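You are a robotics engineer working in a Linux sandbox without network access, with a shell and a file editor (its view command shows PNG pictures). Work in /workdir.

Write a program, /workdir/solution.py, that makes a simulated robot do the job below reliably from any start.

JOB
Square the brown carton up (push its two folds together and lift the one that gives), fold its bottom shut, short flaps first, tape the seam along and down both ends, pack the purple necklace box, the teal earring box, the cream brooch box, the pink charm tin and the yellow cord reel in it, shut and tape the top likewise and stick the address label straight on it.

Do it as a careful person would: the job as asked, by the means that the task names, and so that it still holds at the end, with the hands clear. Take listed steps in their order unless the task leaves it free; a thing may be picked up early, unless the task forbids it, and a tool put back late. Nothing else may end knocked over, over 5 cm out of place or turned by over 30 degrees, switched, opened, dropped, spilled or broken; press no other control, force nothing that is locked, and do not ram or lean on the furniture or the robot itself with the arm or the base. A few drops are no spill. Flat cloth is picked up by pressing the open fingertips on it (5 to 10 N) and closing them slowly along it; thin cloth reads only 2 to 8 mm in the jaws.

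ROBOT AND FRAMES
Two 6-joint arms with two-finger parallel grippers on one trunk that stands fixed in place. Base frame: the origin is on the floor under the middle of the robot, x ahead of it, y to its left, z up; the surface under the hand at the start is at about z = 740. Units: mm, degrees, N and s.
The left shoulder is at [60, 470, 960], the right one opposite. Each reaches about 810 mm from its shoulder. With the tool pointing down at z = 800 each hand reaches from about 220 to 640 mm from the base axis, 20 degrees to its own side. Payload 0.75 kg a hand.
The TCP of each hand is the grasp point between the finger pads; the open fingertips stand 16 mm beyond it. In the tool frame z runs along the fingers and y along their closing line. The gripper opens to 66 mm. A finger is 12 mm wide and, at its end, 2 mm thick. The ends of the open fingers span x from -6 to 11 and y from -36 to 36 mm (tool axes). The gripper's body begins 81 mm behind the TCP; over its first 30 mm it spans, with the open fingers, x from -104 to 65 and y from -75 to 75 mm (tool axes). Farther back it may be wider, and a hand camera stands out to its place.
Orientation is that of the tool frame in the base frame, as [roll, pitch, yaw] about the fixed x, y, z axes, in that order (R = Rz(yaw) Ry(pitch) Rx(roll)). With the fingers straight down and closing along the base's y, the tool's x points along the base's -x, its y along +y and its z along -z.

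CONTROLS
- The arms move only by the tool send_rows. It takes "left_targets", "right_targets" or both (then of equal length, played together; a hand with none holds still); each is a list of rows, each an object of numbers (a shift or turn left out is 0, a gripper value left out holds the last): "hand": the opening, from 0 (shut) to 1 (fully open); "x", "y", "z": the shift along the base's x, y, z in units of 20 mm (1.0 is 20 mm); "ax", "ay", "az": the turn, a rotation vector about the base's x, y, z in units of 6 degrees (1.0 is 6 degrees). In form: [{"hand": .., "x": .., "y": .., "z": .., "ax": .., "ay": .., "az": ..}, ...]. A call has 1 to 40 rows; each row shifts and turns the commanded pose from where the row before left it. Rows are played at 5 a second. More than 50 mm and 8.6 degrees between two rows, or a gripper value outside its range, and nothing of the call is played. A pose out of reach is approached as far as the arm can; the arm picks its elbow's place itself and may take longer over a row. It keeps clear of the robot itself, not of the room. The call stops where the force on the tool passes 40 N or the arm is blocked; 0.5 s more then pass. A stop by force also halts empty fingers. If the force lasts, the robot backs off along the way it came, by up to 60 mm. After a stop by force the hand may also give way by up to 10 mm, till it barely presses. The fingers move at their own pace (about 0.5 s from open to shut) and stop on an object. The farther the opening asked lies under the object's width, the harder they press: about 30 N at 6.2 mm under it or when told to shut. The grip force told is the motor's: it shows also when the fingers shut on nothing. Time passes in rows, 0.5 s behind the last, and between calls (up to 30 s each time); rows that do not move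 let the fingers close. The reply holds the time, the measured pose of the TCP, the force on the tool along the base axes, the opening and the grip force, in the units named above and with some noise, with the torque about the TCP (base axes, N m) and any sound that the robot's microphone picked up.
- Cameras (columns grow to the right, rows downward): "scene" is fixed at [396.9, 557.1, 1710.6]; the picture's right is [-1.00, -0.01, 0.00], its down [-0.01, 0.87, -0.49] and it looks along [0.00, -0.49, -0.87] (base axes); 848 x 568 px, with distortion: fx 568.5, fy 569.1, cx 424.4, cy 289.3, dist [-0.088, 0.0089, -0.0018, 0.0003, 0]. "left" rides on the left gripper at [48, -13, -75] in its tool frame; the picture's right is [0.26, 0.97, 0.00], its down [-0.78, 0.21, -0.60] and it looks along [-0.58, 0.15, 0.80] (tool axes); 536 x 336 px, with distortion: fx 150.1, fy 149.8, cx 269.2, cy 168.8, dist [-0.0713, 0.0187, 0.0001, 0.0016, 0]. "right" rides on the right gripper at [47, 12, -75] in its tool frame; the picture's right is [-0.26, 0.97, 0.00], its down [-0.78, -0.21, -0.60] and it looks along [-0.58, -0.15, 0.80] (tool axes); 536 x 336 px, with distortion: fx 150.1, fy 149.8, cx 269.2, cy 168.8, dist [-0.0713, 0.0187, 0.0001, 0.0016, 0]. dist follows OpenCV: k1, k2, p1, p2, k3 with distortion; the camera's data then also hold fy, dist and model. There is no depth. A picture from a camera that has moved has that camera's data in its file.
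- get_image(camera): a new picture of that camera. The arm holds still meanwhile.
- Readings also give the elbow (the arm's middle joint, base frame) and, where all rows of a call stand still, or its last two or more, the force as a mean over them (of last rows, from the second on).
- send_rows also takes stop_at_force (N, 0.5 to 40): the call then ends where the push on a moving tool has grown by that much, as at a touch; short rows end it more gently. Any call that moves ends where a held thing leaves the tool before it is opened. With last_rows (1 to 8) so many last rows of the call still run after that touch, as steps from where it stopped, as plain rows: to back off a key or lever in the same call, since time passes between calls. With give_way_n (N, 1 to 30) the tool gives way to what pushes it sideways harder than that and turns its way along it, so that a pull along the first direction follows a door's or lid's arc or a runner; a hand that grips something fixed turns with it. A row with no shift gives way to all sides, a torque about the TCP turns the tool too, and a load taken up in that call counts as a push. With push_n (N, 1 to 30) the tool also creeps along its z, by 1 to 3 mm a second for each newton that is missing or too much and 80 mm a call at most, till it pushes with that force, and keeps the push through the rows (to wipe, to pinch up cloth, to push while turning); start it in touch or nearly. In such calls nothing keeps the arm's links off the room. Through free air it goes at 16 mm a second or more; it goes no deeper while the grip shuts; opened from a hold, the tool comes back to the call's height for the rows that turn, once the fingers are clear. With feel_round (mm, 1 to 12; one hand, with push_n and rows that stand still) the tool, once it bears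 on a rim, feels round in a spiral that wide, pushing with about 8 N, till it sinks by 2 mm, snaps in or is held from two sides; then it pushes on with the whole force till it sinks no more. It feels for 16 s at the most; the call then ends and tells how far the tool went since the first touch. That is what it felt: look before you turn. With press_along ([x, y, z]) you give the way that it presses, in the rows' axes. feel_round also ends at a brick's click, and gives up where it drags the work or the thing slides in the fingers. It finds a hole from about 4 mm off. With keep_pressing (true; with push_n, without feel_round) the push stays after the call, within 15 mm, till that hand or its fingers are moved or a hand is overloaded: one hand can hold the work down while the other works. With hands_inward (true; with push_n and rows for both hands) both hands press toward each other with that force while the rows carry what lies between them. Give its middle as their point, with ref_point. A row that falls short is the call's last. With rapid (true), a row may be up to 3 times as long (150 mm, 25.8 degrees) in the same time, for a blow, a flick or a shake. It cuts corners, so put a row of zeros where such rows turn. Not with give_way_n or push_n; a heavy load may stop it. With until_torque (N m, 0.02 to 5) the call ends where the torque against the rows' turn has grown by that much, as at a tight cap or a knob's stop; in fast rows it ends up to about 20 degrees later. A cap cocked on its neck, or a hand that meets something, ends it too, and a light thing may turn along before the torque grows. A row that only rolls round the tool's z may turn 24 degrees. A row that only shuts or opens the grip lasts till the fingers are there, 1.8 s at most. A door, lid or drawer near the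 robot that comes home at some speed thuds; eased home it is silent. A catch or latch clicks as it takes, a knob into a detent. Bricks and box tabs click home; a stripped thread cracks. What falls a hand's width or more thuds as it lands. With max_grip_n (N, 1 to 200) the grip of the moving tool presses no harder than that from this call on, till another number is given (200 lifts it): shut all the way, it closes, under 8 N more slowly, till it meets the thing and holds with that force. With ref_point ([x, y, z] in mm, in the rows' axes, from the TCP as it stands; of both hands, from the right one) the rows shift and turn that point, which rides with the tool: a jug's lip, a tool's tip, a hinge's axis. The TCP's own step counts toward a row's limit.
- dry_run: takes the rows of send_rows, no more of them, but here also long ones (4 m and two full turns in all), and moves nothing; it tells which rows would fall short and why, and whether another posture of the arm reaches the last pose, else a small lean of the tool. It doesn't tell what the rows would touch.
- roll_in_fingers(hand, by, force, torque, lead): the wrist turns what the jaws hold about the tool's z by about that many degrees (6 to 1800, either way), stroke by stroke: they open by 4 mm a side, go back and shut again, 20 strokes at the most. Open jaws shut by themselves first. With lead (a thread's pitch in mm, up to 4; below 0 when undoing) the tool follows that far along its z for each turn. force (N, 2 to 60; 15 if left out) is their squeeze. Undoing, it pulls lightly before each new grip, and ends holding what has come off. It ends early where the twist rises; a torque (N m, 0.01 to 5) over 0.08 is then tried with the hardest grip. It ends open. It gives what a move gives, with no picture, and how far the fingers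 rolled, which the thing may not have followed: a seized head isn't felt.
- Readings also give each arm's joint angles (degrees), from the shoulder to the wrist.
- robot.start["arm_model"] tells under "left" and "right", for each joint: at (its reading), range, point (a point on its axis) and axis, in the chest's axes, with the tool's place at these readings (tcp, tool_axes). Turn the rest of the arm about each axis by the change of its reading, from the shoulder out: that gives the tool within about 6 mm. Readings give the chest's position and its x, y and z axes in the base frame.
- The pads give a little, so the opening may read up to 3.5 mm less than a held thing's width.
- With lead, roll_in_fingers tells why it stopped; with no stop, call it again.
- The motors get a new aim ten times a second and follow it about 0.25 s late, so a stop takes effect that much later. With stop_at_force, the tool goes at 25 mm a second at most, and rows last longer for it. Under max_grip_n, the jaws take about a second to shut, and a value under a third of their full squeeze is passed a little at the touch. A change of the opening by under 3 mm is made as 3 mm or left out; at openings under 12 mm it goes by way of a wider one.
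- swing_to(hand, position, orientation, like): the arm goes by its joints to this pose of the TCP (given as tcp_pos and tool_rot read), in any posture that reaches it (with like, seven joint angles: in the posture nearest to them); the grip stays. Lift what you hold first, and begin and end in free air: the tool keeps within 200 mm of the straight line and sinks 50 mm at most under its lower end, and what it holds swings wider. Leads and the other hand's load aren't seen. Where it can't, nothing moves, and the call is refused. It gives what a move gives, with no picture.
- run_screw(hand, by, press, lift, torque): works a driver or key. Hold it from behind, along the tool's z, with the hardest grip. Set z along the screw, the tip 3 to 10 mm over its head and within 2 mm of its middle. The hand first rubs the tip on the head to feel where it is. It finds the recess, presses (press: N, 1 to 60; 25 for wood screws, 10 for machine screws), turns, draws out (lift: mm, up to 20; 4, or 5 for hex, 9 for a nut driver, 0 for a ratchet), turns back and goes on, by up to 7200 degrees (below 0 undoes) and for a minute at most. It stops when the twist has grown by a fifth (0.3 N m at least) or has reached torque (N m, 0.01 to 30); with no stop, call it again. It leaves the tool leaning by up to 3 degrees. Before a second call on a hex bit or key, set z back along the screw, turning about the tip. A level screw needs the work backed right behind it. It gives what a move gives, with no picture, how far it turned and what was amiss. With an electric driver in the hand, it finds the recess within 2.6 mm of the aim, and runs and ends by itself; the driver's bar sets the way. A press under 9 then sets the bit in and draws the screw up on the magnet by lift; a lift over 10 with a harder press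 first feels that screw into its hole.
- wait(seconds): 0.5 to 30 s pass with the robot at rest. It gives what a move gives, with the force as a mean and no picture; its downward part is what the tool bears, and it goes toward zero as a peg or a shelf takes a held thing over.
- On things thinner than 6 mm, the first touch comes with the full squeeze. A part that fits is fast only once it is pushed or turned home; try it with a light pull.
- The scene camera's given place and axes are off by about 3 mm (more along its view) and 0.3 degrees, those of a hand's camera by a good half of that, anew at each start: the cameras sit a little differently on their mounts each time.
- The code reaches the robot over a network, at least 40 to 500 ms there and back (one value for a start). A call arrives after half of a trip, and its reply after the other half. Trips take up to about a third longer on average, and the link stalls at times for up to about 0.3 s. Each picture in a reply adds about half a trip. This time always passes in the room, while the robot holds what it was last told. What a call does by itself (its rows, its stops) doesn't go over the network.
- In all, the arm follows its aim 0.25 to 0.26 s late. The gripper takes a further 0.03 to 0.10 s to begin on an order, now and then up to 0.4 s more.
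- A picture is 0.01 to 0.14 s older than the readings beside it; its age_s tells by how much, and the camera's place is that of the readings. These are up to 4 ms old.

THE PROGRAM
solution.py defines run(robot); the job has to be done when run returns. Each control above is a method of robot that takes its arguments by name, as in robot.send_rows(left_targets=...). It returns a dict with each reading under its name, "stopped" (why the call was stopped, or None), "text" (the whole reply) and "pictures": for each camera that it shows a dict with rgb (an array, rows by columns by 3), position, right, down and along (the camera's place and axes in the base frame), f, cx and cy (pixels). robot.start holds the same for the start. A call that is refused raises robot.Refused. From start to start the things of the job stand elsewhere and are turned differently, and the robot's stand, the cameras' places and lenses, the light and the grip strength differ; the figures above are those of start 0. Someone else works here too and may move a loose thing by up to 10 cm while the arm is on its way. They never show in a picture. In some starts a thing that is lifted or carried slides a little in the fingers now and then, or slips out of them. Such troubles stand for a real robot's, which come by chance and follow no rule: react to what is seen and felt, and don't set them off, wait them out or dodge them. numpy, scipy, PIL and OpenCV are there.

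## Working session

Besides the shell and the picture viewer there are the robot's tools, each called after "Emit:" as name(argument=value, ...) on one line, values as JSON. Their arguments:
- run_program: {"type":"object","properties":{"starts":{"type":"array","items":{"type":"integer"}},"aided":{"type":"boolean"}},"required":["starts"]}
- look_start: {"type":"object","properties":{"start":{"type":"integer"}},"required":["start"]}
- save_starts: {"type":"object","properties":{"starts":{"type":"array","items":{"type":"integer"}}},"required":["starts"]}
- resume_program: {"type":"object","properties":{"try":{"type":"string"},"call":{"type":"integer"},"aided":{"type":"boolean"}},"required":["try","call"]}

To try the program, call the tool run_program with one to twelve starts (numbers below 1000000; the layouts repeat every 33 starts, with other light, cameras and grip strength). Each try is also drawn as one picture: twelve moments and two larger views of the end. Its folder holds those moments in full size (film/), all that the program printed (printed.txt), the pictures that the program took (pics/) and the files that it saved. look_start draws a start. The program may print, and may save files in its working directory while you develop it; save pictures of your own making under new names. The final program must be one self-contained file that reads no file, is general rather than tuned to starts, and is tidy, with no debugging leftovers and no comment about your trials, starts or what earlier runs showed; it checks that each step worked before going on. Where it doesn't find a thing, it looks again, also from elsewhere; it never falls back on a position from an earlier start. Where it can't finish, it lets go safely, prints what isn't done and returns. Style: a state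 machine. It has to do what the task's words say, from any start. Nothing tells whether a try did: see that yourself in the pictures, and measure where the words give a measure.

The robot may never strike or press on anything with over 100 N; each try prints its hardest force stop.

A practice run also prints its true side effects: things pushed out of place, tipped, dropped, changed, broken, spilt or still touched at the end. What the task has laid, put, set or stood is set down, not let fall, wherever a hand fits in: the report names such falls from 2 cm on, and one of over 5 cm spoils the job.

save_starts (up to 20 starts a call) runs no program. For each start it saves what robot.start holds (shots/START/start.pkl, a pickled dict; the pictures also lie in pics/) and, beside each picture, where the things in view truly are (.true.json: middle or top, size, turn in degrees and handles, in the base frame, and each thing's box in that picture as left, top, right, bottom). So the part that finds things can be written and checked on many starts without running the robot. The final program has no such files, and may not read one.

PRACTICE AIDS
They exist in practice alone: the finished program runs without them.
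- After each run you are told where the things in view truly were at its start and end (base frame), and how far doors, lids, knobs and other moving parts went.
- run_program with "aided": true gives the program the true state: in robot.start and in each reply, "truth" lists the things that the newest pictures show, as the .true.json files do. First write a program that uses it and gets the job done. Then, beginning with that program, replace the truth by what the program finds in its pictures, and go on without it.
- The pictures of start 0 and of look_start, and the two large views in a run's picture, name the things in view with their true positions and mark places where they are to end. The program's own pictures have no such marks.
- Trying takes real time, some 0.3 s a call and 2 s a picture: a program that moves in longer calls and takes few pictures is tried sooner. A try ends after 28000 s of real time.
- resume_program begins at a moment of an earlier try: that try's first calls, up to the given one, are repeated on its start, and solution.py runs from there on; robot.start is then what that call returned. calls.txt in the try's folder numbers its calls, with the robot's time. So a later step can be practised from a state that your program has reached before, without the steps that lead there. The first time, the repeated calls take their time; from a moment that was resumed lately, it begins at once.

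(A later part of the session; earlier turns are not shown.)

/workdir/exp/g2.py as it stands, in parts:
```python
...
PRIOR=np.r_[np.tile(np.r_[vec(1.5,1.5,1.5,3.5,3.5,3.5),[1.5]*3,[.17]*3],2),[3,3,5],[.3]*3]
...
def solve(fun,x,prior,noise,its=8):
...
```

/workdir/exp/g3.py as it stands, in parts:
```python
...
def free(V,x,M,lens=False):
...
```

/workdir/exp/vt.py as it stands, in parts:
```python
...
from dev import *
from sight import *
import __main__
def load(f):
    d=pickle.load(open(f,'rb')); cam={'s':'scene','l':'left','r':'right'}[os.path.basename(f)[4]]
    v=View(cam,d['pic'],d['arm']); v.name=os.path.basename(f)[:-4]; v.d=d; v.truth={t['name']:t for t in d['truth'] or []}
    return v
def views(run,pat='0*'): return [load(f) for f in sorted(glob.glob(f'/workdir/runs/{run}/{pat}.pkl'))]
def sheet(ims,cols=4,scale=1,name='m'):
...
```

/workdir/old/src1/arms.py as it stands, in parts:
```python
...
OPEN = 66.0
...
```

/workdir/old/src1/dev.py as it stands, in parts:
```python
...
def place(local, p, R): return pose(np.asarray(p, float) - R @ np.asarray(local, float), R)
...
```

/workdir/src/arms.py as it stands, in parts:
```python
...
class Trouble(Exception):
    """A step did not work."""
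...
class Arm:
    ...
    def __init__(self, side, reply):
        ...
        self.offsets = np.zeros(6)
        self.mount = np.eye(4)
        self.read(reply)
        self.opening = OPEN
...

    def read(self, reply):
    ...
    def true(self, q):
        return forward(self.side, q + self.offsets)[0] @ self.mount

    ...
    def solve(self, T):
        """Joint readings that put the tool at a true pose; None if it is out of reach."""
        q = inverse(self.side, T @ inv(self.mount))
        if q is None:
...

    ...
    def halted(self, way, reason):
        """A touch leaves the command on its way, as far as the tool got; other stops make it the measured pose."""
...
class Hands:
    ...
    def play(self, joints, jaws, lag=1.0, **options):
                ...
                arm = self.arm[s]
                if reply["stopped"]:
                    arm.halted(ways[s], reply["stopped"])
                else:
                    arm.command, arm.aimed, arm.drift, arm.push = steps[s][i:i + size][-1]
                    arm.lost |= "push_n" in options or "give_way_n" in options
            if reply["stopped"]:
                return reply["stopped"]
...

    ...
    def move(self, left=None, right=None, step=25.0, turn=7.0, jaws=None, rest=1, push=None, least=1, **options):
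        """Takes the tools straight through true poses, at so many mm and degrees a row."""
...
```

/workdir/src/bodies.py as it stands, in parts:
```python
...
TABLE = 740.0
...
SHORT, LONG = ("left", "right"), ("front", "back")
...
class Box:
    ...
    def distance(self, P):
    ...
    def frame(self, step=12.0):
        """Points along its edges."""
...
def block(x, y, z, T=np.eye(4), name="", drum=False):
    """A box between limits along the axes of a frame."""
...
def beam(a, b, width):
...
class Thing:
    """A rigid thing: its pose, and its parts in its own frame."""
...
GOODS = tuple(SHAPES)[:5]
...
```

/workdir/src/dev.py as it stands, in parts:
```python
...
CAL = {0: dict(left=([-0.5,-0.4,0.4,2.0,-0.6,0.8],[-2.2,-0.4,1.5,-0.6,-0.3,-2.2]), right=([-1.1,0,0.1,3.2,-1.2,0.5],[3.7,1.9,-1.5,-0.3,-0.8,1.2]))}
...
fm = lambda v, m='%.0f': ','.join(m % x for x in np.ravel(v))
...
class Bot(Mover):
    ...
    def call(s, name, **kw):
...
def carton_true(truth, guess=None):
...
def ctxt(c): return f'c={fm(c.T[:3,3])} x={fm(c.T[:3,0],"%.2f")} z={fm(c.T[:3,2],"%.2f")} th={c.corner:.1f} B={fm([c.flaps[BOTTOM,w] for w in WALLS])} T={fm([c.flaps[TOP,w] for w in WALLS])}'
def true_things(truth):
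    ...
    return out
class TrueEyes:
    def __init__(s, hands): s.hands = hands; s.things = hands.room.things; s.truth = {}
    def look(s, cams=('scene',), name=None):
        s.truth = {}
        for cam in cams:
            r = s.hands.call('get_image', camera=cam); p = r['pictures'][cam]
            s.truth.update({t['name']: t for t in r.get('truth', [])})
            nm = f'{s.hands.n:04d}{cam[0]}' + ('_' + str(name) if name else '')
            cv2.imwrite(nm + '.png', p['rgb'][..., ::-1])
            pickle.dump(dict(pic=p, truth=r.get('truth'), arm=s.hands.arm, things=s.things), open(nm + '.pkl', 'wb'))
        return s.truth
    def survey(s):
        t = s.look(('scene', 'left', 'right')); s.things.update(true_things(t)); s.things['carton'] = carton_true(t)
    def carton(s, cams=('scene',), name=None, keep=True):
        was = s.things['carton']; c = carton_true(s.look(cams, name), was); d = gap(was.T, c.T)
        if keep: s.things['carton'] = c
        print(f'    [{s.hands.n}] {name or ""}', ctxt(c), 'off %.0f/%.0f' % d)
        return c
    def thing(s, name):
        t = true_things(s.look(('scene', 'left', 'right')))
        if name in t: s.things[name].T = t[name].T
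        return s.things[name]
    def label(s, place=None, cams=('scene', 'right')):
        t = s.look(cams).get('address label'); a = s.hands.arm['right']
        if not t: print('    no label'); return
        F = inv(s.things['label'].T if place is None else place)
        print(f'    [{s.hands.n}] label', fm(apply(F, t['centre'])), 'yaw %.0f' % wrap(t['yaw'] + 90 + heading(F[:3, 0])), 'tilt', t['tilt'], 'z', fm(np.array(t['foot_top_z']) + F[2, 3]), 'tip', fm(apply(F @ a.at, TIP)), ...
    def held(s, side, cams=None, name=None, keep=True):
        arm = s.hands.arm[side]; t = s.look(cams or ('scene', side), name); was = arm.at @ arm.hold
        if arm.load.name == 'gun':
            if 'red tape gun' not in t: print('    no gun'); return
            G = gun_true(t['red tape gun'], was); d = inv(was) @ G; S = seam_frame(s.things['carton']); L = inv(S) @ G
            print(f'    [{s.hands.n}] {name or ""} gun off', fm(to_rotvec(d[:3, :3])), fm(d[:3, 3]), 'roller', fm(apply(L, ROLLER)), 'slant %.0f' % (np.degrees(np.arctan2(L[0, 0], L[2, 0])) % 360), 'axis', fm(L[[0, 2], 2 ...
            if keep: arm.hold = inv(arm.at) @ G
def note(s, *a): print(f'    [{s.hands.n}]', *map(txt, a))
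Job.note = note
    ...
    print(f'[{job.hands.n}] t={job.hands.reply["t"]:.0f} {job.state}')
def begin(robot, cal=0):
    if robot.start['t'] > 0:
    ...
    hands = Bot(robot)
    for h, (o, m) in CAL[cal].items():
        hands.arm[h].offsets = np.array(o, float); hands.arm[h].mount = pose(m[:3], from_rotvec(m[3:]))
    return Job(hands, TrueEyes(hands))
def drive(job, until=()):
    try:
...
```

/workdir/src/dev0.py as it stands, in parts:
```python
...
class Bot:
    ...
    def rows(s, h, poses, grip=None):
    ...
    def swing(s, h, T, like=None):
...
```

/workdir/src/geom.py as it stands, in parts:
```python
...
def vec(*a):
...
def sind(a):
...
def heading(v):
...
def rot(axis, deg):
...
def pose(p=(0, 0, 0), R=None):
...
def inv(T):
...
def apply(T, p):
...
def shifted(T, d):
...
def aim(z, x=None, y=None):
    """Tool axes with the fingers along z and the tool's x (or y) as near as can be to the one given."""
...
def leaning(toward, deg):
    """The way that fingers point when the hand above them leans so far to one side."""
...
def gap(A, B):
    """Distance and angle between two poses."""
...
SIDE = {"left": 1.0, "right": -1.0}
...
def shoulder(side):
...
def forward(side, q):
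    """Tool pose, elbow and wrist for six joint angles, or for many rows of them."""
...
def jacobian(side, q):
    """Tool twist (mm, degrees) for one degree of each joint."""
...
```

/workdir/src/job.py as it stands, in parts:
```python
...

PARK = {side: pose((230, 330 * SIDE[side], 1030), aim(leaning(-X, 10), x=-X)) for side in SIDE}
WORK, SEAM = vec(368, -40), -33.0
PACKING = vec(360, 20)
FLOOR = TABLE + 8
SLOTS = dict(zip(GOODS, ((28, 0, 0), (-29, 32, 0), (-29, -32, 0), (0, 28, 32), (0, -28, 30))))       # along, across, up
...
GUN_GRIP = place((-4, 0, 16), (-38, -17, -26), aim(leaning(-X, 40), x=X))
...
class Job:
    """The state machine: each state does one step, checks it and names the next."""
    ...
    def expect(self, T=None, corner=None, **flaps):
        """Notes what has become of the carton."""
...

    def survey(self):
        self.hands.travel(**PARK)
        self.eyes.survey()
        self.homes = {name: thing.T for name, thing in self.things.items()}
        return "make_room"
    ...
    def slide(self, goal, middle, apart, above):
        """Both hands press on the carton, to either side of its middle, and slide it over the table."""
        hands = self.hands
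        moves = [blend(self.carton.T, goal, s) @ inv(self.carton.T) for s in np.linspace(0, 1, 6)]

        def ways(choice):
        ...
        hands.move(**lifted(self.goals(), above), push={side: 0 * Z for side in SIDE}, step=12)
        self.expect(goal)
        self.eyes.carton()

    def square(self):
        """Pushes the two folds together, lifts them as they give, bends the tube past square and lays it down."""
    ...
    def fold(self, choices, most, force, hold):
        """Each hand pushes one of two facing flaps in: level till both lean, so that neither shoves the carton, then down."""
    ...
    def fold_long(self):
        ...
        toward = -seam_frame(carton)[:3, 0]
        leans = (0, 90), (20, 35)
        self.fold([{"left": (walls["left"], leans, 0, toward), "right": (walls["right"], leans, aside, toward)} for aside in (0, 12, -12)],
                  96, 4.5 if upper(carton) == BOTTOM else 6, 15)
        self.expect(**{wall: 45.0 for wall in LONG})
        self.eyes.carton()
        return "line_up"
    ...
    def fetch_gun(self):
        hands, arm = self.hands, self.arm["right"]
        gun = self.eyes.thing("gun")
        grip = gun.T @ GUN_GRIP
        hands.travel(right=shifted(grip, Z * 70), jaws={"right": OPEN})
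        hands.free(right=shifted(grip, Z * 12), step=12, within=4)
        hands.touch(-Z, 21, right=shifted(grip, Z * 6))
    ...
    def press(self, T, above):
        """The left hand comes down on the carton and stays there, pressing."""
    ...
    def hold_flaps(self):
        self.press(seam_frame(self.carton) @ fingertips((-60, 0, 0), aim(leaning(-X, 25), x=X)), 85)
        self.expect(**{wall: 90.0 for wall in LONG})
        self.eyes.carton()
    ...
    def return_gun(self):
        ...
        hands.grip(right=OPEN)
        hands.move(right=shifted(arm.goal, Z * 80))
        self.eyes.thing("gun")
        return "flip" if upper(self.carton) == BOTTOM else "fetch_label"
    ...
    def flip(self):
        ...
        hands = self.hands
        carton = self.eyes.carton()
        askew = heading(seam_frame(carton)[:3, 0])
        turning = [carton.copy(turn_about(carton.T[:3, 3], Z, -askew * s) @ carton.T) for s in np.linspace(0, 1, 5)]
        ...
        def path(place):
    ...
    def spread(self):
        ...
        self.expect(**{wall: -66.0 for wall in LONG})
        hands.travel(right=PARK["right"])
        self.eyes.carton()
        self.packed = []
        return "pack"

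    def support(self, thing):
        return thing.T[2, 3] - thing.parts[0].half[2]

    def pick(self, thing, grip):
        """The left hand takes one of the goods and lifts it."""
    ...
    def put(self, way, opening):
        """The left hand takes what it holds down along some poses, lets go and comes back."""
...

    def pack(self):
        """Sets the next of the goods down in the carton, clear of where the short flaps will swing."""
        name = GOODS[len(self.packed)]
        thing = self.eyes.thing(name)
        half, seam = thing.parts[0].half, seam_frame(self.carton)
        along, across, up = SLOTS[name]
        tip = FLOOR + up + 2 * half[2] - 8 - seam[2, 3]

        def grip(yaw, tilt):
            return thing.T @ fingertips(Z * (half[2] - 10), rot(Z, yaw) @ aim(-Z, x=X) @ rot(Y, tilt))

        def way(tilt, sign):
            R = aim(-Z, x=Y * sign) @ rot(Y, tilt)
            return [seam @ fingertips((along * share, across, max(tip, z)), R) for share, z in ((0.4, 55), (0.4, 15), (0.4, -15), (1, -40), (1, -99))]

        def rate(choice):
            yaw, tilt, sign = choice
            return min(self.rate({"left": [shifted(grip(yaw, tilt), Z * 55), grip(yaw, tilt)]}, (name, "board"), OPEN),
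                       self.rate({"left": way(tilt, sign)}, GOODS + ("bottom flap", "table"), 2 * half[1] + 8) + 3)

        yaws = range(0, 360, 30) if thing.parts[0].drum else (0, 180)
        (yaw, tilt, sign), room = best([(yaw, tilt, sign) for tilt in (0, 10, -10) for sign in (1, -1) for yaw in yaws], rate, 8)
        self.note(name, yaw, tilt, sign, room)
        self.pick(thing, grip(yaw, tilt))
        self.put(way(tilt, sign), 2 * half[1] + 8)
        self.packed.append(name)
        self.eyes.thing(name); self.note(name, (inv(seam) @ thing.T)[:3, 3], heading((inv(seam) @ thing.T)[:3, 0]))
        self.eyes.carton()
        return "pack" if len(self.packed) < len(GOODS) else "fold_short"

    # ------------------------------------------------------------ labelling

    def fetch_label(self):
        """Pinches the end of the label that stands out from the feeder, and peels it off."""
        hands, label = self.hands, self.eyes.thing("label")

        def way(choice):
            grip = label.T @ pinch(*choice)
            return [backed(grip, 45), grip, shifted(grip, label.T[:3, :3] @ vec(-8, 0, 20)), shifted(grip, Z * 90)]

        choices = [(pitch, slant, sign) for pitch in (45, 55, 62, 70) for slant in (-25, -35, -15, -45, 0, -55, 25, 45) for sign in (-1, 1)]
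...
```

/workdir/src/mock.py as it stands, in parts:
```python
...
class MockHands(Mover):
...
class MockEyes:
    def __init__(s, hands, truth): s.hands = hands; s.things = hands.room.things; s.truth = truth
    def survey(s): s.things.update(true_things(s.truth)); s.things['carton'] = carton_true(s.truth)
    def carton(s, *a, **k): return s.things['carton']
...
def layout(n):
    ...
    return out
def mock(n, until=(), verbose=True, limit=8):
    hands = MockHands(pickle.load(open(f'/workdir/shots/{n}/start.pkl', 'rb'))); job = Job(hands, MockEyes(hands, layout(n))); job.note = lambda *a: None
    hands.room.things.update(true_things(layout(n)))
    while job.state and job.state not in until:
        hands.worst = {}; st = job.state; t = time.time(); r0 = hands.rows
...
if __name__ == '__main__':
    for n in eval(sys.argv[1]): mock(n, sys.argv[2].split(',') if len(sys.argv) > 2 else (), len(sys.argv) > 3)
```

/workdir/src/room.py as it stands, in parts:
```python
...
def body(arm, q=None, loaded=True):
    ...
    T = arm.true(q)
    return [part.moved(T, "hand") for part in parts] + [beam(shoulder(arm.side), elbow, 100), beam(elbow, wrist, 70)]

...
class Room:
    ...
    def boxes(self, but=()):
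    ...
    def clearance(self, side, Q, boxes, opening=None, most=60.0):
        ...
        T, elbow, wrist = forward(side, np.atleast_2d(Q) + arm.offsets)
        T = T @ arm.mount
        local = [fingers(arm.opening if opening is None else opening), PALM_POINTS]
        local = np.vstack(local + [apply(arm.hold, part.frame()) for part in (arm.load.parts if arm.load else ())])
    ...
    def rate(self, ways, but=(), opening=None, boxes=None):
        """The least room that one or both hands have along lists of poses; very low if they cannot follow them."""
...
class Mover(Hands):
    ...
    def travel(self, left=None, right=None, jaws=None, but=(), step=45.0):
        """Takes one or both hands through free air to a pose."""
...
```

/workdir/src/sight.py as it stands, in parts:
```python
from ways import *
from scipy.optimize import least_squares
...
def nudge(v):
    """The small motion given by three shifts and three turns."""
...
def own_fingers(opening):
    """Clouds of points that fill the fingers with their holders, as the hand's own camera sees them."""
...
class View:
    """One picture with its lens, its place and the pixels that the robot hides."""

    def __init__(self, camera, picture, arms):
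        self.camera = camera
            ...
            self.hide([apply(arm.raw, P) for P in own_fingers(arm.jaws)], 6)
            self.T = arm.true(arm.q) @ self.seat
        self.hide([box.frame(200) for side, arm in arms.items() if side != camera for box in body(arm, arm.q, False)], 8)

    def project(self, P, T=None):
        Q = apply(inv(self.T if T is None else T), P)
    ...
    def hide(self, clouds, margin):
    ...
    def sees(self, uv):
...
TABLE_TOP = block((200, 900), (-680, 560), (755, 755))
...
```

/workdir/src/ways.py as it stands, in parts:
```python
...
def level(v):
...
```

View /workdir/v/m.png

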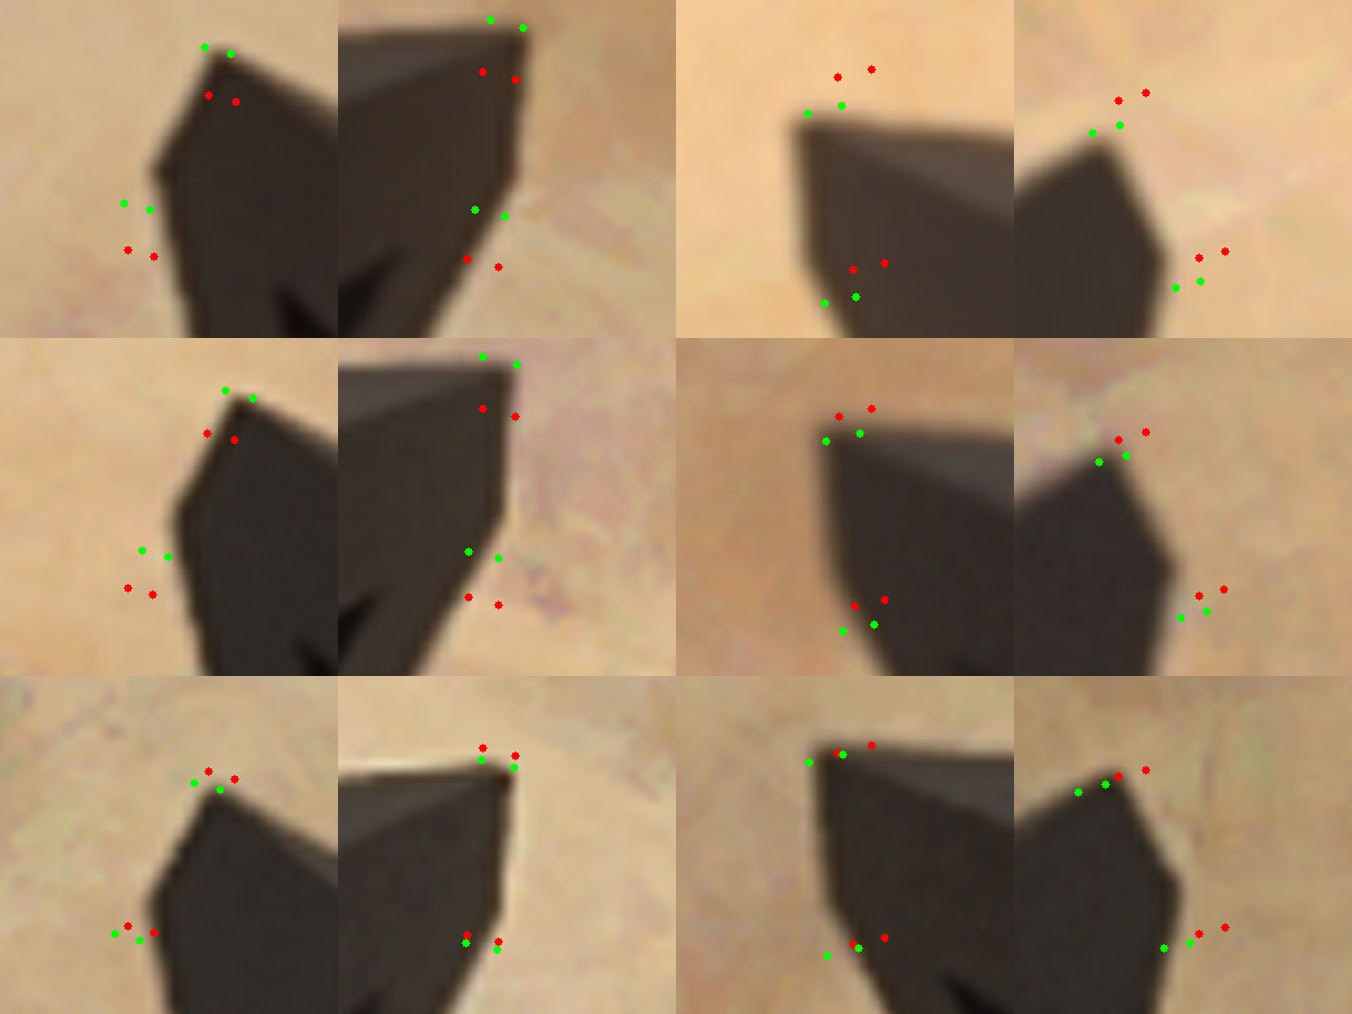

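```bash
cd /workdir
cd exp; cat > g7.py <<'E'
from g2 import *
from mock import MockHands
hands = MockHands(pickle.load(open(f'/workdir/shots/0/start.pkl', 'rb'))); room=hands.room
room.things['all']=Thing('all',np.eye(4),[block((235,700),(-700,540),(740,835))])
V=views('087_start0','000[34]*'); proto={v.camera:v for v in V}
for v in V:
    v.free[:]=1; v.T=v.seat; v.hide(own_fingers(0),6)
rng=np.random.default_rng(0)
L=np.vstack([np.c_[rng.uniform(330,600,14),rng.uniform(-220,150,14),np.full(14,750)],np.c_[rng.uniform(330,680,16),rng.uniform(180,480,16),np.full(16,765)],
  np.c_[rng.uniform(330,580,5),rng.uniform(-520,-280,5),np.full(5,790)],apply(POSTER.T,np.c_[rng.uniform(-160,100,25),rng.uniform(-180,180,25),np.zeros(25)])])
def tool(side,p,lean,toward,roll):
    s=SIDE[side]; way=rot(Z,toward*s)@X
    return pose(vec(p[0],p[1]*s,p[2]),rot(np.cross(way,Z),lean)@rot(Z,roll*s)@aim(-Z,x=X)) if lean else pose(vec(p[0],p[1]*s,p[2]),rot(Z,roll*s)@aim(-Z,x=X))
def info(side,T):
    q=hands.arm[side].solve(T); v=proto[side]; k=12*(side=='right')
    f=lambda x,L:v.project(L,forward(side,q+x[:6])[0]@v.seat@nudge(x[6:]))
    uv=f(np.zeros(12),L); C=forward(side,q)[0]@v.seat; d=L-C[:3,3]; r=np.linalg.norm(d,axis=1); n=np.where(np.arange(len(L))[:,None]<35,Z,POSTER.T[:3,2])
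    ok=v.sees(uv)&(r/150/np.abs((d*n).sum(1)/r)<6)&(apply(inv(C),L)[:,2]>50)
    J=np.zeros((len(L),2,24+3*len(L)))
    for i in range(12): J[:,:,k+i]=(f(np.eye(12)[i]*1e-3,L)-uv)/1e-3
    for i in range(3):
        D=(f(np.zeros(12),L+np.eye(3)[i]*1e-3)-uv)/1e-3
        for j in range(len(L)): J[j,:,24+3*j+i]=D[j]
    J=J[ok].reshape(-1,J.shape[2])/0.8
    return J.T@J,ok
cands=[]
for x in (240,330,420,510):
 for y in (-40,110,260,400):
  for z in (900,1000):
   for lean,toward in ((0,0),(30,0),(30,90),(30,-90),(30,180),(50,0),(50,-60),(50,60)):
    for roll in (0,60,-60,120,-120,180):
      c=((x,y,z),lean,toward,roll)
      if rng.random()<0.45 and all(room.rate({s:[tool(s,*c)]},opening=0)>25 for s in SIDE): cands.append(c)
print(len(cands))
I=[sum(info(s,tool(s,*c))[0] for s in SIDE).astype(np.float32) for c in cands]
A0=np.diag(np.r_[PRIOR[:24],np.tile([100,100,30],len(L))]**-2.)
tests=[(s,hands.arm[s].solve(tool(s,*c))) for s in SIDE for c in (((450,60,760),0,0,0),((370,0,850),30,-90,90),((450,330,770),0,0,180),((370,60,810),80,-90,0),((300,20,900),0,0,90))]
G=np.zeros((len(A0),len(A0)))
for s,q in tests:
    if q is None: continue
    J=np.zeros((3,len(A0))); J[:,12*(s=='right'):][:,:6]=jacobian(s,q)[:3]; G+=J.T@J/len(tests)
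cost=lambda A:np.sqrt(np.trace(np.linalg.solve(A,G[:,:24])[:24]))
ch=[]
for n in range(8):
    A=A0+sum(I[k] for k in ch); k=min((k for k in range(len(I)) if k not in ch),key=lambda k:cost(A+I[k])); ch.append(k)
    print(cands[k],'%.2f'%cost(A+I[k]),[fm(hands.arm['left'].solve(tool('left',*cands[k])))],info('left',tool('left',*cands[k]))[1].sum())
E
OMP_NUM_THREADS=2 python3 g7.py
```

```text
286
((510, 110, 900), 30, -90, 60) 15.19 ['30,38,69,30,61,-102'] 15
((240, -40, 900), 50, 0, 60) 4.19 ['87,40,75,-53,72,-13'] 19
((240, 260, 1000), 30, 0, 60) 2.48 ['69,-23,130,-31,65,-40'] 29
((510, 260, 900), 50, -60, -120) 1.53 ['12,19,112,75,36,13'] 27
((240, 110, 900), 30, 90, 60) 1.15 ['69,33,78,-11,97,-50'] 11
((240, -40, 900), 50, 0, 0) 0.87 ['87,40,75,-53,72,-73'] 20
((510, 110, 1000), 50, 0, 0) 0.74 ['50,24,81,-50,50,-104'] 22
((330, 260, 1000), 50, -60, -120) 0.65 ['22,-23,139,56,35,42'] 26
```

```bash
cd /workdir/exp; python3 - <<'E'
s=open('g7.py').read(); s=s[:s.index('cands=[]')]+s[s.index('A0=np.diag'):s.index('ch=[]')]+'''
OWN=(((330,260,1000),50,-60,-120),((240,260,1000),30,0,60),((300,380,1040),38,0,0),((420,400,950),0,0,180),((500,280,920),45,-60,-120))
MID=(((300,90,1040),32,0,0),((510,110,910),30,-90,60),((250,-30,910),50,0,0),((250,110,910),30,90,60),((300,60,1000),10,0,150))
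ALL=OWN+MID
print('%.2f'%cost(A0+sum(info(s,tool(s,*c))[0] for s in SIDE for c in ALL)))
for c in ALL: print(c,fm(hands.arm['left'].solve(tool('left',*c))),info('left',tool('left',*c))[1].sum(),[round(room.rate({s:[tool(s,*c)]},opening=0)) for s in SIDE])
for a in OWN: print([round(room.rate({'left':[tool('left',*a)],'right':[tool('right',*b)]},opening=0,boxes=[])) for b in MID])
t=time.time()
for k in range(10): hands.travel(left=tool('left',*ALL[k]),right=tool('right',*ALL[(k+5)%10]),jaws=dict(left=0,right=0))
print(time.time()-t,hands.rows/5,{k:round(v) for k,v in hands.worst.items()})
'''
open('g8.py','w').write(s)
E
python3 g8.py
```

```text
0.73
((330, 260, 1000), 50, -60, -120) 22,-23,139,56,35,42 26 [27, 27]
((240, 260, 1000), 30, 0, 60) 69,-23,130,-31,65,-40 29 [45, 45]
((300, 380, 1040), 38, 0, 0) 38,-41,136,-27,56,-133 22 [39, 39]
((420, 400, 950), 0, 0, 180) 11,5,105,-0,70,11 8 [53, 53]
((500, 280, 920), 45, -60, -120) 10,14,111,60,38,26 25 [30, 30]
((300, 90, 1040), 32, 0, 0) 71,9,88,-31,74,-103 26 [49, 49]
((510, 110, 910), 30, -90, 60) 30,37,68,29,62,-101 15 [28, 28]
((250, -30, 910), 50, 0, 0) 86,37,78,-54,71,-73 19 [30, 30]
((250, 110, 910), 30, 90, 60) 68,33,76,-11,99,-51 13 [24, 24]
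((300, 60, 1000), 10, 0, 150) 63,20,75,-9,81,34 15 [37, 37]
[27, 27, 27, 24, 27]
[30, 28, 30, 24, 30]
[30, 28, 30, 24, 30]
[30, 28, 30, 24, 30]
[30, 28, 30, 24, 30]
0.7079055309295654 36.0 {'ease l': 24, 'jump l': 32, 'self l': 60, 'platform l': 20, 'wall l': 20, 'easel l': 20, 'all l': 20, 'arms': 60, 'ease r': 24, 'jump r': 32, 'self r': 60, 'platform r': 20, 'wall r': 20, 'easel r': 20, 'all r': 20}
```

```bash
cd /workdir/src; python3 - <<'E'
import re
def sub(f,*pairs):
    s=open(f).read()
    for a,b in pairs:
        assert a in s,(f,a); s=s.replace(a,b)
    open(f,'w').write(s)
sub('arms.py',("        self.mount = np.eye(4)\n",""),("self.offsets)[0] @ self.mount","self.offsets)[0]"),("T @ inv(self.mount))","T)"),
 ('''            if reply["stopped"]:
                return reply["stopped"]
        return None''','''            if reply["stopped"]:
                for arm in self.arm.values():
                    if "measured one" in reply["stopped"]:
                        arm.halted(None, reply["stopped"])
                return reply["stopped"]
        return None'''))
sub('room.py',("        T = T @ arm.mount\n",""),
 ("+ [beam(shoulder(arm.side), elbow, 100), beam(elbow, wrist, 70)]","+ [beam(shoulder(arm.side), elbow, 100), beam(elbow, wrist, 70)]"))
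sub('sight.py',("def __init__(self, camera, picture, arms):","def __init__(self, camera, picture, arms, error):"),
 ('''            self.T = arm.true(arm.q) @ self.seat
''','''        self.T = self.place(arms[camera].offsets if camera in SIDE else None, error)
'''),
 ('''    def project(self''','''    def place(self, offsets, error):
        """Where the camera was, given what the joints misread and how the camera sits off its mount."""
        return (forward(self.camera, self.q + offsets)[0] @ self.seat if self.camera in SIDE else self.told) @ nudge(error)

    def project(self'''))
open('sight.py','a').write('''

def robust_fit(residuals, x, spread, noise, rounds=8):
    """Fits unknowns that lie within about spread of nought to rows of residuals, giving little weight to wild rows."""
    for _ in range(rounds):
        r = residuals(x)
        J = np.stack([(residuals(x + d) - r) * 1e3 for d in np.diag(spread) / 1e3], -1)
        weighted = J * ((noise / (noise ** 2 + (r * r).sum(1))) ** 2)[:, None, None]
        weighted, J = weighted.reshape(-1, len(x)), J.reshape(-1, len(x))
        x = x - spread * np.linalg.solve(weighted.T @ J + np.eye(len(x)), weighted.T @ r.ravel() + x / spread)
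    return x


def calibrate(views):
    """The joint offsets of both arms and the seats of the cameras that make all pictures agree."""
    spread = np.r_[np.tile([1.5, 1.5, 1.5, 3.5, 3.5, 3.5], 2), np.tile([1.8, 1.8, 1.8, 0.17, 0.17, 0.17], 2), 3, 3, 5, 0.3, 0.3, 0.3]

    def unpack(x):
        return dict(zip(SIDE, x[:12].reshape(2, 6))), dict(zip((*SIDE, "scene"), x[12:].reshape(3, 6)))

    def places(x):
        offsets, errors = unpack(x)
        return np.array([view.place(offsets.get(view.camera), errors[view.camera]) for view in views])

    x = np.zeros(len(spread))
    for cell, half, reach, relief, noise in ((5, 11, 16, 1, 25), (4, 10, 8, 3, 8), (2.5, 9, 6, 15, 3), (2, 8, 6, 40, 1.2)):
        spots = [spot for plane in (TABLE_TOP, POSTER)[:1 + (cell < 3)] for spot in matches(views, plane, cell, half, reach)]
        if len(spots) < 60:
            return None
        spots = [np.array(column) for column in zip(*spots)]
        x = robust_fit(lambda x: mismatch(places(x), *spots, relief), x, spread, noise)
        for view, T in zip(views, places(x)):
            view.T = T
    apart = np.linalg.norm(mismatch(places(x), *spots, relief), axis=1)
    print("calibrated", len(apart), np.median(apart), *(np.round(v, 2) for v in x.reshape(-1, 6)))
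    return unpack(x) if np.median(apart) < 2.5 else None
''')
open('ways.py','a').write('''

def gaze(side, p, lean, toward, roll):
    """A pose to look from, given for the left hand and mirrored for the right."""
    way = rot(Z, toward * SIDE[side]) @ X
    return pose(np.multiply(p, [1, SIDE[side], 1]), rot(np.cross(way, Z), lean) @ rot(Z, roll * SIDE[side]) @ aim(-Z, x=X))


def watching(side, target, distance=350.0):
    """A hand that looks down at a point from its own side."""
    return place(Z * distance, target, aim(vec(0.2, -0.87 * SIDE[side], -1), x=Z))
''')
sub('job.py',("from ways import *","from sight import *"),
 ('''PARK = {side: pose((230, 330 * SIDE[side], 1030), aim(leaning(-X, 10), x=-X)) for side in SIDE}
''','''PARK = {side: watching(side, (370, 0, 830), 380) for side in SIDE}
GAZES = (((330, 260, 1000), 50, -60, -120), ((240, 260, 1000), 30, 0, 60), ((300, 380, 1040), 38, 0, 0), ((420, 400, 950), 0, 0, 180),
         ((500, 280, 920), 45, -60, -120), ((300, 90, 1040), 32, 0, 0), ((510, 110, 910), 30, -90, 60), ((250, -30, 910), 50, 0, 0),
         ((250, 110, 910), 30, 90, 60), ((300, 60, 1000), 10, 0, 150))
'''),
 ('''        self.hands.travel(**PARK)
        self.eyes.survey()
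''','''        """Both hands look at the table from many poses, to learn where they truly are and where the things lie."""
        views = []
        self.things["unknown"] = Thing("unknown", np.eye(4), [block((235, 700), (-700, 540), (TABLE, 835))])
        for k in range(len(GAZES)):
            self.hands.travel(left=gaze("left", *GAZES[k]), right=gaze("right", *GAZES[k - len(GAZES) // 2]), jaws={side: 0 for side in SIDE})
            views += self.eyes.look(*SIDE, *["scene"] * (k in (2, 7)))
        del self.things["unknown"]
        self.eyes.survey(views)
'''),
 ('''    def survey(self):''','''    def watch(self, *sides):
        """The hands that are free stand back and look at the carton."""
        target = self.carton.T[:3, 3] * [1, 1, 0] + Z * min(self.carton.T[2, 3] + 30, 860)
        self.hands.travel(**{side: watching(side, target) for side in sides or SIDE}, jaws={side: 0 for side in sides or SIDE})
        return self.eyes.carton()

    def survey(self):'''),
 ('''        self.expect(goal)
        self.eyes.carton()

    def square''','''        self.expect(goal)
        self.watch()

    def square'''),
 ('''82, 0)
        self.eyes.carton()''','''82, 0)
        self.watch()'''),
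 ('''turn=5)
        self.eyes.carton()''','''turn=5)
        self.watch()'''),
 ('''SHORT})
        self.eyes.carton()''','''SHORT})
        self.watch()'''),
 ('''        self.expect(goal)
        self.eyes.carton()
        return "fold_long"''','''        self.expect(goal)
        self.watch()
        return "fold_long"'''),
 ('''45.0 for wall in LONG})
        self.eyes.carton()''','''45.0 for wall in LONG})
        self.watch()'''),
 ('''        carton = self.eyes.carton()
        askew''','''        carton = self.watch()
        askew'''),
 ('''step=4)
        self.eyes.carton()
        return "stand_upright"''','''step=4)
        self.watch()
        return "stand_upright"'''),
 ('''        hands.travel(right=PARK["right"])
        self.eyes.carton()
''','''        self.watch()
'''),
 ('''        leans = (0, 90), (20, 35)
        self.fold([{"left": (walls["left"], leans, 0, toward), "right": (walls["right"], leans, aside, toward)} for aside in (0, 12, -12)],
''','''        leans = (0, 90), (20, 35)
        self.fold([{"left": (walls["left"], leans, left, toward), "right": (walls["right"], leans, right, toward)}
                   for left in (0, -10, -18, 10) for right in (0, 12, -12)],
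'''),
 ('''        self.press(seam_frame(self.carton) @ fingertips((-60, 0, 0), aim(leaning(-X, 25), x=X)), 85)
''','''        poses = [seam_frame(self.carton) @ fingertips((-60, 0, 0), aim(leaning(-X, lean), x=X)) for lean in (25, 30, 35)]
        self.press(best(poses, lambda T: self.rate({"left": [shifted(T, Z * 85), T]}, ("carton",), OPEN), 4)[0], 85)
'''),
 ('''        gun = self.eyes.thing("gun")
        grip = gun.T @ GUN_GRIP
        hands.travel(right=shifted(grip, Z * 70), jaws={"right": OPEN})
''','''        gun = self.sight("right", "gun", lambda gun: shifted(gun.T @ GUN_GRIP, Z * 130))
        grip = gun.T @ GUN_GRIP
        hands.travel(right=shifted(grip, Z * 70), jaws={"right": OPEN})
'''),
 ('''    def survey(self):''','''    def sight(self, side, name, hover):
        """Looks at a thing from close by, again if it is not where it was."""
        thing = self.things[name]
        for _ in range(3):
            before = thing.T
            self.hands.travel(**{side: hover(thing)}, jaws={side: OPEN})
            self.eyes.thing(name, side)
            if gap(before, thing.T)[0] < 20:
                break
        return thing

    def survey(self):'''),
 ('''        hands.move(right=shifted(arm.goal, Z * 80))
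        self.eyes.thing("gun")''','''        hands.move(right=shifted(arm.goal, Z * 130))
        self.eyes.thing("gun", "right")'''),
 ('''        hands, label = self.hands, self.eyes.thing("label")
''','''        hands = self.hands
        label = self.sight("right", "label", lambda label: self.overlook("right", label))
'''),
 ('''    def survey(self):''','''    def overlook(self, side, thing):
        """A pose from which a hand sees a thing from close by."""
        p = thing.T[:3, 3]
        ways = [(rot(Z, turn) @ level(shoulder(side) - p), lean) for lean in (10, 25, 40) for turn in (0, 90 * SIDE[side], -90 * SIDE[side])]
        poses = [place(Z * 150, p, aim(leaning(way, lean), x=-way * sign)) for way, lean in ways for sign in (1, -1)]
        return best(poses, lambda T: self.rate({side: [T]}, (), OPEN), 15)[0]

    def survey(self):'''))
s=open('job.py').read()
a=s.index('    def support(self'); b=s.index('    def pick(self')
s=s[:a]+s[b:]
a=s.index('    def pack(self'); b=s.index('    # ------------------------------------------------------------ labelling')
s=s[:a]+'''    def pack(self):
        """Sets the next of the goods down in the carton, clear of where the short flaps will swing."""
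        name = GOODS[len(self.packed)]
        thing = self.sight("left", name, lambda thing: self.overlook("left", thing))
        half, seam = thing.parts[0].half, seam_frame(self.carton)
        along, across, up = SLOTS[name]
        tip = FLOOR + up + 2 * half[2] - 8 - seam[2, 3]

        def grip(yaw, tilt):
            return thing.T @ fingertips(Z * (half[2] - 10), rot(Z, yaw) @ aim(-Z, x=X) @ rot(Y, tilt))

        def way(tilt, sign):
            R = aim(-Z, x=Y * sign) @ rot(Y, tilt)
            return [seam @ fingertips((along * share, across, max(tip, z)), R) for share, z in ((0.4, 55), (0.4, 15), (0.4, -15), (1, -40), (1, -99))]

        yaws = range(0, 360, 30) if thing.parts[0].drum else (0, 180)
        taking = {(yaw, tilt): self.room_to_take(thing, grip(yaw, tilt)) for yaw in yaws for tilt in (0, 10, -10)}
        if max(taking.values()) < 3:
            return self.bring_near(thing)
        putting = {(tilt, sign): self.rate({"left": way(tilt, sign)}, GOODS + ("bottom flap", "table"), 2 * half[1] + 8) + 3
                   for tilt in (0, 10, -10) for sign in (1, -1)}
        (yaw, tilt, sign), room = best([(yaw, tilt, sign) for tilt, sign in putting for yaw in yaws],
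                                       lambda choice: min(taking[choice[:2]], putting[choice[1:]]), 8)
        self.note(name, yaw, tilt, sign, room)
        self.pick(thing, grip(yaw, tilt))
        self.put(way(tilt, sign), 2 * half[1] + 8)
        self.packed.append(name)
        self.eyes.thing(name, "left"); self.note(name, (inv(seam) @ thing.T)[:3, 3], heading((inv(seam) @ thing.T)[:3, 0]))
        self.eyes.carton()
        if len(self.packed) < len(GOODS):
            return "pack"
        self.watch()
        return "fold_short"

    def room_to_take(self, thing, grip):
        return self.rate({"left": [shifted(grip, Z * 55), grip]}, (thing.name, "board", "table"), OPEN)

    def ground(self, box):
        """The height of what a box would stand on there; None if it would lie over the board's rim."""
        board = self.things["board"].boxes()[0]
        off = board.distance(box.frame() * [1, 1, 0] + Z * (TABLE + 400)) - (400 - 2 * board.half[2])
        inside = (np.abs(apply(inv(board.T), box.frame())[:, :2]) < board.half[:2] - 5).all(1)
        return TABLE + 2 * board.half[2] if inside.all() else None if inside.any() else TABLE

    def bring_near(self, thing):
        """Takes one of the goods that lies too far off with the hand leaning back, and sets it down within reach."""
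        box, middle = thing.parts[0], thing.T[:3, 3]
        back = level(shoulder("left") - middle)
        turns = range(0, 360, 30) if box.drum else range(0, 360, 90 if 2 * box.half[0] < 58 else 180)
        grips = []
        for lean, turn, along in itertools.product((15, 20, 25, 30, 35), turns, (0, 25, -25) if box.half[0] > 50 else (0,)):
            R = aim(leaning(back, lean), x=rot(Z, turn) @ thing.T[:3, 0])
            R = aim(R[:, 2], y=np.cross(R[:, 2], rot(Z, turn) @ thing.T[:3, 0]))
            if abs(R[2, 1]) < sind(23):
                grips.append(fingertips(apply(thing.T, (along, 0, box.half[2] - 11 - 10 * abs(R[2, 1]))), R))
        grip, room = best(sorted(grips, key=lambda T: abs(T[2, 1])), lambda T: self.room_to_take(thing, T), 4)
        if room < -4:
            raise Trouble(f"the {thing.name} lies out of reach")

        def spot(x, y):
            T = pose((x, y, 0), thing.T[:3, :3])
            ground = self.ground(box.moved(T))
            return ground and shifted(T, Z * (ground + box.half[2]))

        def rate(T):
            moved = T @ inv(thing.T)
            return min(self.room.space([box.moved(T)], (thing.name, "board")) - 15, self.room_to_take(thing, moved @ grip),
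                       max(self.room_to_take(thing, T @ fingertips(Z * (box.half[2] - 10), aim(-Z, x=X * sign))) for sign in (1, -1)))

        spots = [T for x in range(320, 560, 30) for y in range(200, 480, 30) if (T := spot(x, y)) is not None]
        goal, space = best(sorted(spots, key=lambda T: gap(T, thing.T)[0]), rate, 15)
        down = shifted(goal @ inv(thing.T) @ grip, Z)
        self.note("bring near", thing.name, grip[2, :3], room, goal[:3, 3], space)
        self.pick(thing, grip)
        self.put([shifted(down, Z * 55), shifted(down, Z * 22), down], OPEN)
        return "pack"

'''+s[b:]
s=s.replace("        off = board.distance(box.frame() * [1, 1, 0] + Z * (TABLE + 400)) - (400 - 2 * board.half[2])\n","")
s=s.replace("            R = aim(R[:, 2], y=np.cross(R[:, 2], rot(Z, turn) @ thing.T[:3, 0]))\n","")
s=s.replace('''        self.eyes.carton()
        return "finish"''','''        self.watch()
        return "finish"''')
open('job.py','w').write(s)

s=open('dev.py').read()
a=s.index('CAL = {'); b=s.index('NAMES =')
s=s[:a]+s[b:]
a=s.index('class TrueEyes'); b=s.index('    def label(s')
s=s[:a]+'''class TrueEyes:
    def __init__(s, hands): s.hands = hands; s.things = hands.room.things; s.truth = {}; s.all = {}; s.errors = {c: np.zeros(6) for c in ('left', 'right', 'scene')}
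    def look(s, *cams, name=None):
        s.truth = {}; out = []
        if set(cams) != {'scene'}: s.hands.call('wait', seconds=0.5)
        for cam in cams:
            r = s.hands.call('get_image', camera=cam); p = r['pictures'][cam]
            s.truth.update({t['name']: t for t in r.get('truth', [])})
            nm = f'{s.hands.n:04d}{cam[0]}_{s.job.state}'
            cv2.imwrite(nm + '.png', p['rgb'][..., ::-1])
            pickle.dump(dict(pic={k: v for k, v in p.items() if k != 'rgb'}, truth=r.get('truth'), arm=s.hands.arm, things=s.things, error=s.errors[cam], why=sys._getframe(1).f_code.co_name), open(nm + '.pkl', 'wb'))
            out.append(View(cam, p, s.hands.arm, s.errors[cam]))
        s.all.update(s.truth)
        return out
    def survey(s, views):
        offsets, s.errors = calibrate(views)
        for h in SIDE: s.hands.arm[h].offsets = offsets[h]
        pickle.dump((offsets, s.errors), open('cal.pkl', 'wb')); json.dump(s.all, open('layout.json', 'w'))
        print('grip', [s.hands.arm[h].squeeze for h in SIDE])
        s.things.update(true_things(s.all)); s.things['carton'] = carton_true(s.all)
    def carton(s, cams=('scene', 'left', 'right'), name=None, keep=True):
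        s.look(*(cams if keep else ('scene',)))
        was = s.things['carton']; c = carton_true(s.truth, was); d = gap(was.T, c.T)
        if keep: s.things['carton'] = c
        print(f'    [{s.hands.n}] {name or ""}', ctxt(c), 'off %.0f/%.0f' % d)
        return c
    def thing(s, name, side):
        s.look('scene', side); t = true_things(s.truth)
        if name in t:
            if gap(s.things[name].T, t[name].T)[0] > 15: print('    MOVED', name, fm(s.things[name].T[:3, 3]), fm(t[name].T[:3, 3]))
            s.things[name].T = t[name].T
            if name == 'label': s.things['feeder'].T = t[name].T
        else: print('    unseen', name)
        return s.things[name]
'''+s[b:]
s=s.replace("t = s.look(cams).get('address label');","s.look(*cams); t = s.truth.get('address label');")
s=s.replace("t = s.look(cams or ('scene', side), name); was","s.look(*(cams or ('scene', 'left', 'right'))); t = s.truth; was")
a=s.index("    for h, (o, m) in CAL"); b=s.index("def drive")
s=s[:a]+"    job = Job(hands, TrueEyes(hands)); job.eyes.job = job\n    return job\n"+s[b:]
s=s.replace("def begin(robot, cal=0)","def begin(robot)")
open('dev.py','w').write(s)
sub('mock.py',("def survey(s): s.things","def look(s, *a): return []\n    def label(s, *a): pass\n    def survey(s, views): s.things"),("def thing(s, name):","def thing(s, name, side):"),
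  ("    hands.room.things.update(true_things(layout(n)))\n",""),("until=(), verbose","until=('finish',), verbose"),("if len(sys.argv) > 2 else ()","if len(sys.argv) > 2 else ('finish',)"))
sub('../exp/vt.py',("    v=View(cam,d['pic'],d['arm']);","""    if 'rgb' not in d['pic']: d['pic']['rgb']=cv2.imread(f[:-4]+'.png')[...,::-1]
    e=d.get('error',np.zeros(6)); c=os.path.dirname(f)+'/cal.pkl'
    if cal and os.path.exists(c):
        o,E=pickle.load(open(c,'rb')); e=E[cam]
        for h in SIDE: d['arm'][h].offsets=o[h]
    v=View(cam,d['pic'],d['arm'],e);"""),("def load(f):","def load(f,cal=True):"),("def views(run,pat='0*'): return [load(f) for","def views(run,pat='0*',cal=True): return [load(f,cal) for"))
E
mkdir -p ../layouts; python3 mock.py "[0,13]" finish v
```

```text
0 survey {} 0.8s cpu, 36 s
0 make_room {} 2.5s cpu, 14 s
0 square {} 1.1s cpu, 52 s
0 stand_up {} 0.9s cpu, 23 s
0 fold_short {} 0.9s cpu, 26 s
0 turn {} 0.2s cpu, 15 s
0 fold_long {} 0.6s cpu, 23 s
0 line_up {} 0.0s cpu, 0 s
0 fetch_gun {'gun r': -10} 0.2s cpu, 17 s
0 hold_flaps {} 0.1s cpu, 12 s
0 tape_far_end {} 0.4s cpu, 23 s
0 tape_seam {} 0.8s cpu, 34 s
0 tape_near_end {} 0.3s cpu, 21 s
0 return_gun {} 0.6s cpu, 14 s
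0 flip {} 1.5s cpu, 35 s
0 stand_upright {} 2.5s cpu, 27 s
0 spread {} 0.5s cpu, 27 s
0 pack {'necklace box l': -10} 0.5s cpu, 28 s
0 pack {'necklace box l': 0, 'earring box l': -10} 0.5s cpu, 29 s
0 pack {'necklace box l': -2, 'brooch box l': -10} 0.5s cpu, 27 s
0 pack {'necklace box l': 4, 'earring box l': 0, 'charm tin l': -10} 0.6s cpu, 25 s
0 pack {'necklace box l': 2, 'brooch box l': 0, 'cord reel l': -10} 0.7s cpu, 30 s
0 fold_short {} 0.8s cpu, 30 s
0 fold_long {} 0.6s cpu, 26 s
0 line_up {} 0.6s cpu, 25 s
0 line_up {} 0.0s cpu, 0 s
0 fetch_gun {'gun r': -10} 0.2s cpu, 17 s
0 hold_flaps {} 0.1s cpu, 12 s
0 tape_far_end {} 0.4s cpu, 23 s
0 tape_seam {} 0.8s cpu, 34 s
0 tape_near_end {} 0.4s cpu, 21 s
0 return_gun {} 0.3s cpu, 16 s
0 fetch_label {'label r': 0, 'feeder r': 6} 0.2s cpu, 15 s
0 lay_label {} 0.2s cpu, 17 s
0 stick_label {'ease l': -2} 0.5s cpu, 41 s
13 survey {} 0.8s cpu, 36 s
13 make_room {} 1.0s cpu, 13 s
13 square {} 0.9s cpu, 51 s
13 stand_up {} 5.8s cpu, 29 s
13 fold_short {} 0.8s cpu, 26 s
13 turn {} 0.2s cpu, 15 s
13 fold_long {} 0.5s cpu, 23 s
13 line_up {} 0.0s cpu, 0 s
13 fetch_gun {'gun r': -10} 0.2s cpu, 17 s
13 hold_flaps {} 0.1s cpu, 12 s
13 tape_far_end {} 0.3s cpu, 23 s
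13 tape_seam {} 0.7s cpu, 34 s
13 tape_near_end {} 0.3s cpu, 21 s
13 return_gun {} 0.5s cpu, 17 s
13 flip {} 1.0s cpu, 35 s
13 stand_upright {} 2.2s cpu, 27 s
13 spread {} 0.4s cpu, 27 sTraceback (most recent call last):
  File "/workdir/src/mock.py", line 53, in <module>
    for n in eval(sys.argv[1]): mock(n, sys.argv[2].split(',') if len(sys.argv) > 2 else ('finish',), len(sys.argv) > 3)
                                ~~~~^^^^^^^^^^^^^^^^^^^^^^^^^^^^^^^^^^^^^^^^^^^^^^^^^^^^^^^^^^^^^^^^^^^^^^^^^^^^^^^^^^^^
  File "/workdir/src/mock.py", line 47, in mock
    try: job.state = getattr(job, st)()
                     ~~~~~~~~~~~~~~~~^^
  File "/workdir/src/job.py", line 564, in pack
    return self.bring_near(thing)
           ~~~~~~~~~~~~~~~^^^^^^^
  File "/workdir/src/job.py", line 613, in bring_near
    spots = [T for x in range(320, 560, 30) for y in range(200, 480, 30) if (T := spot(x, y)) is not None]
                                                                                  ~~~~^^^^^^
  File "/workdir/src/job.py", line 605, in spot
    ground = self.ground(box.moved(T))
  File "/workdir/src/job.py", line 585, in ground
    board = self.things["board"].boxes()[0]
            ~~~~~~~~~~~^^^^^^^^^
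KeyError: 'board'
```

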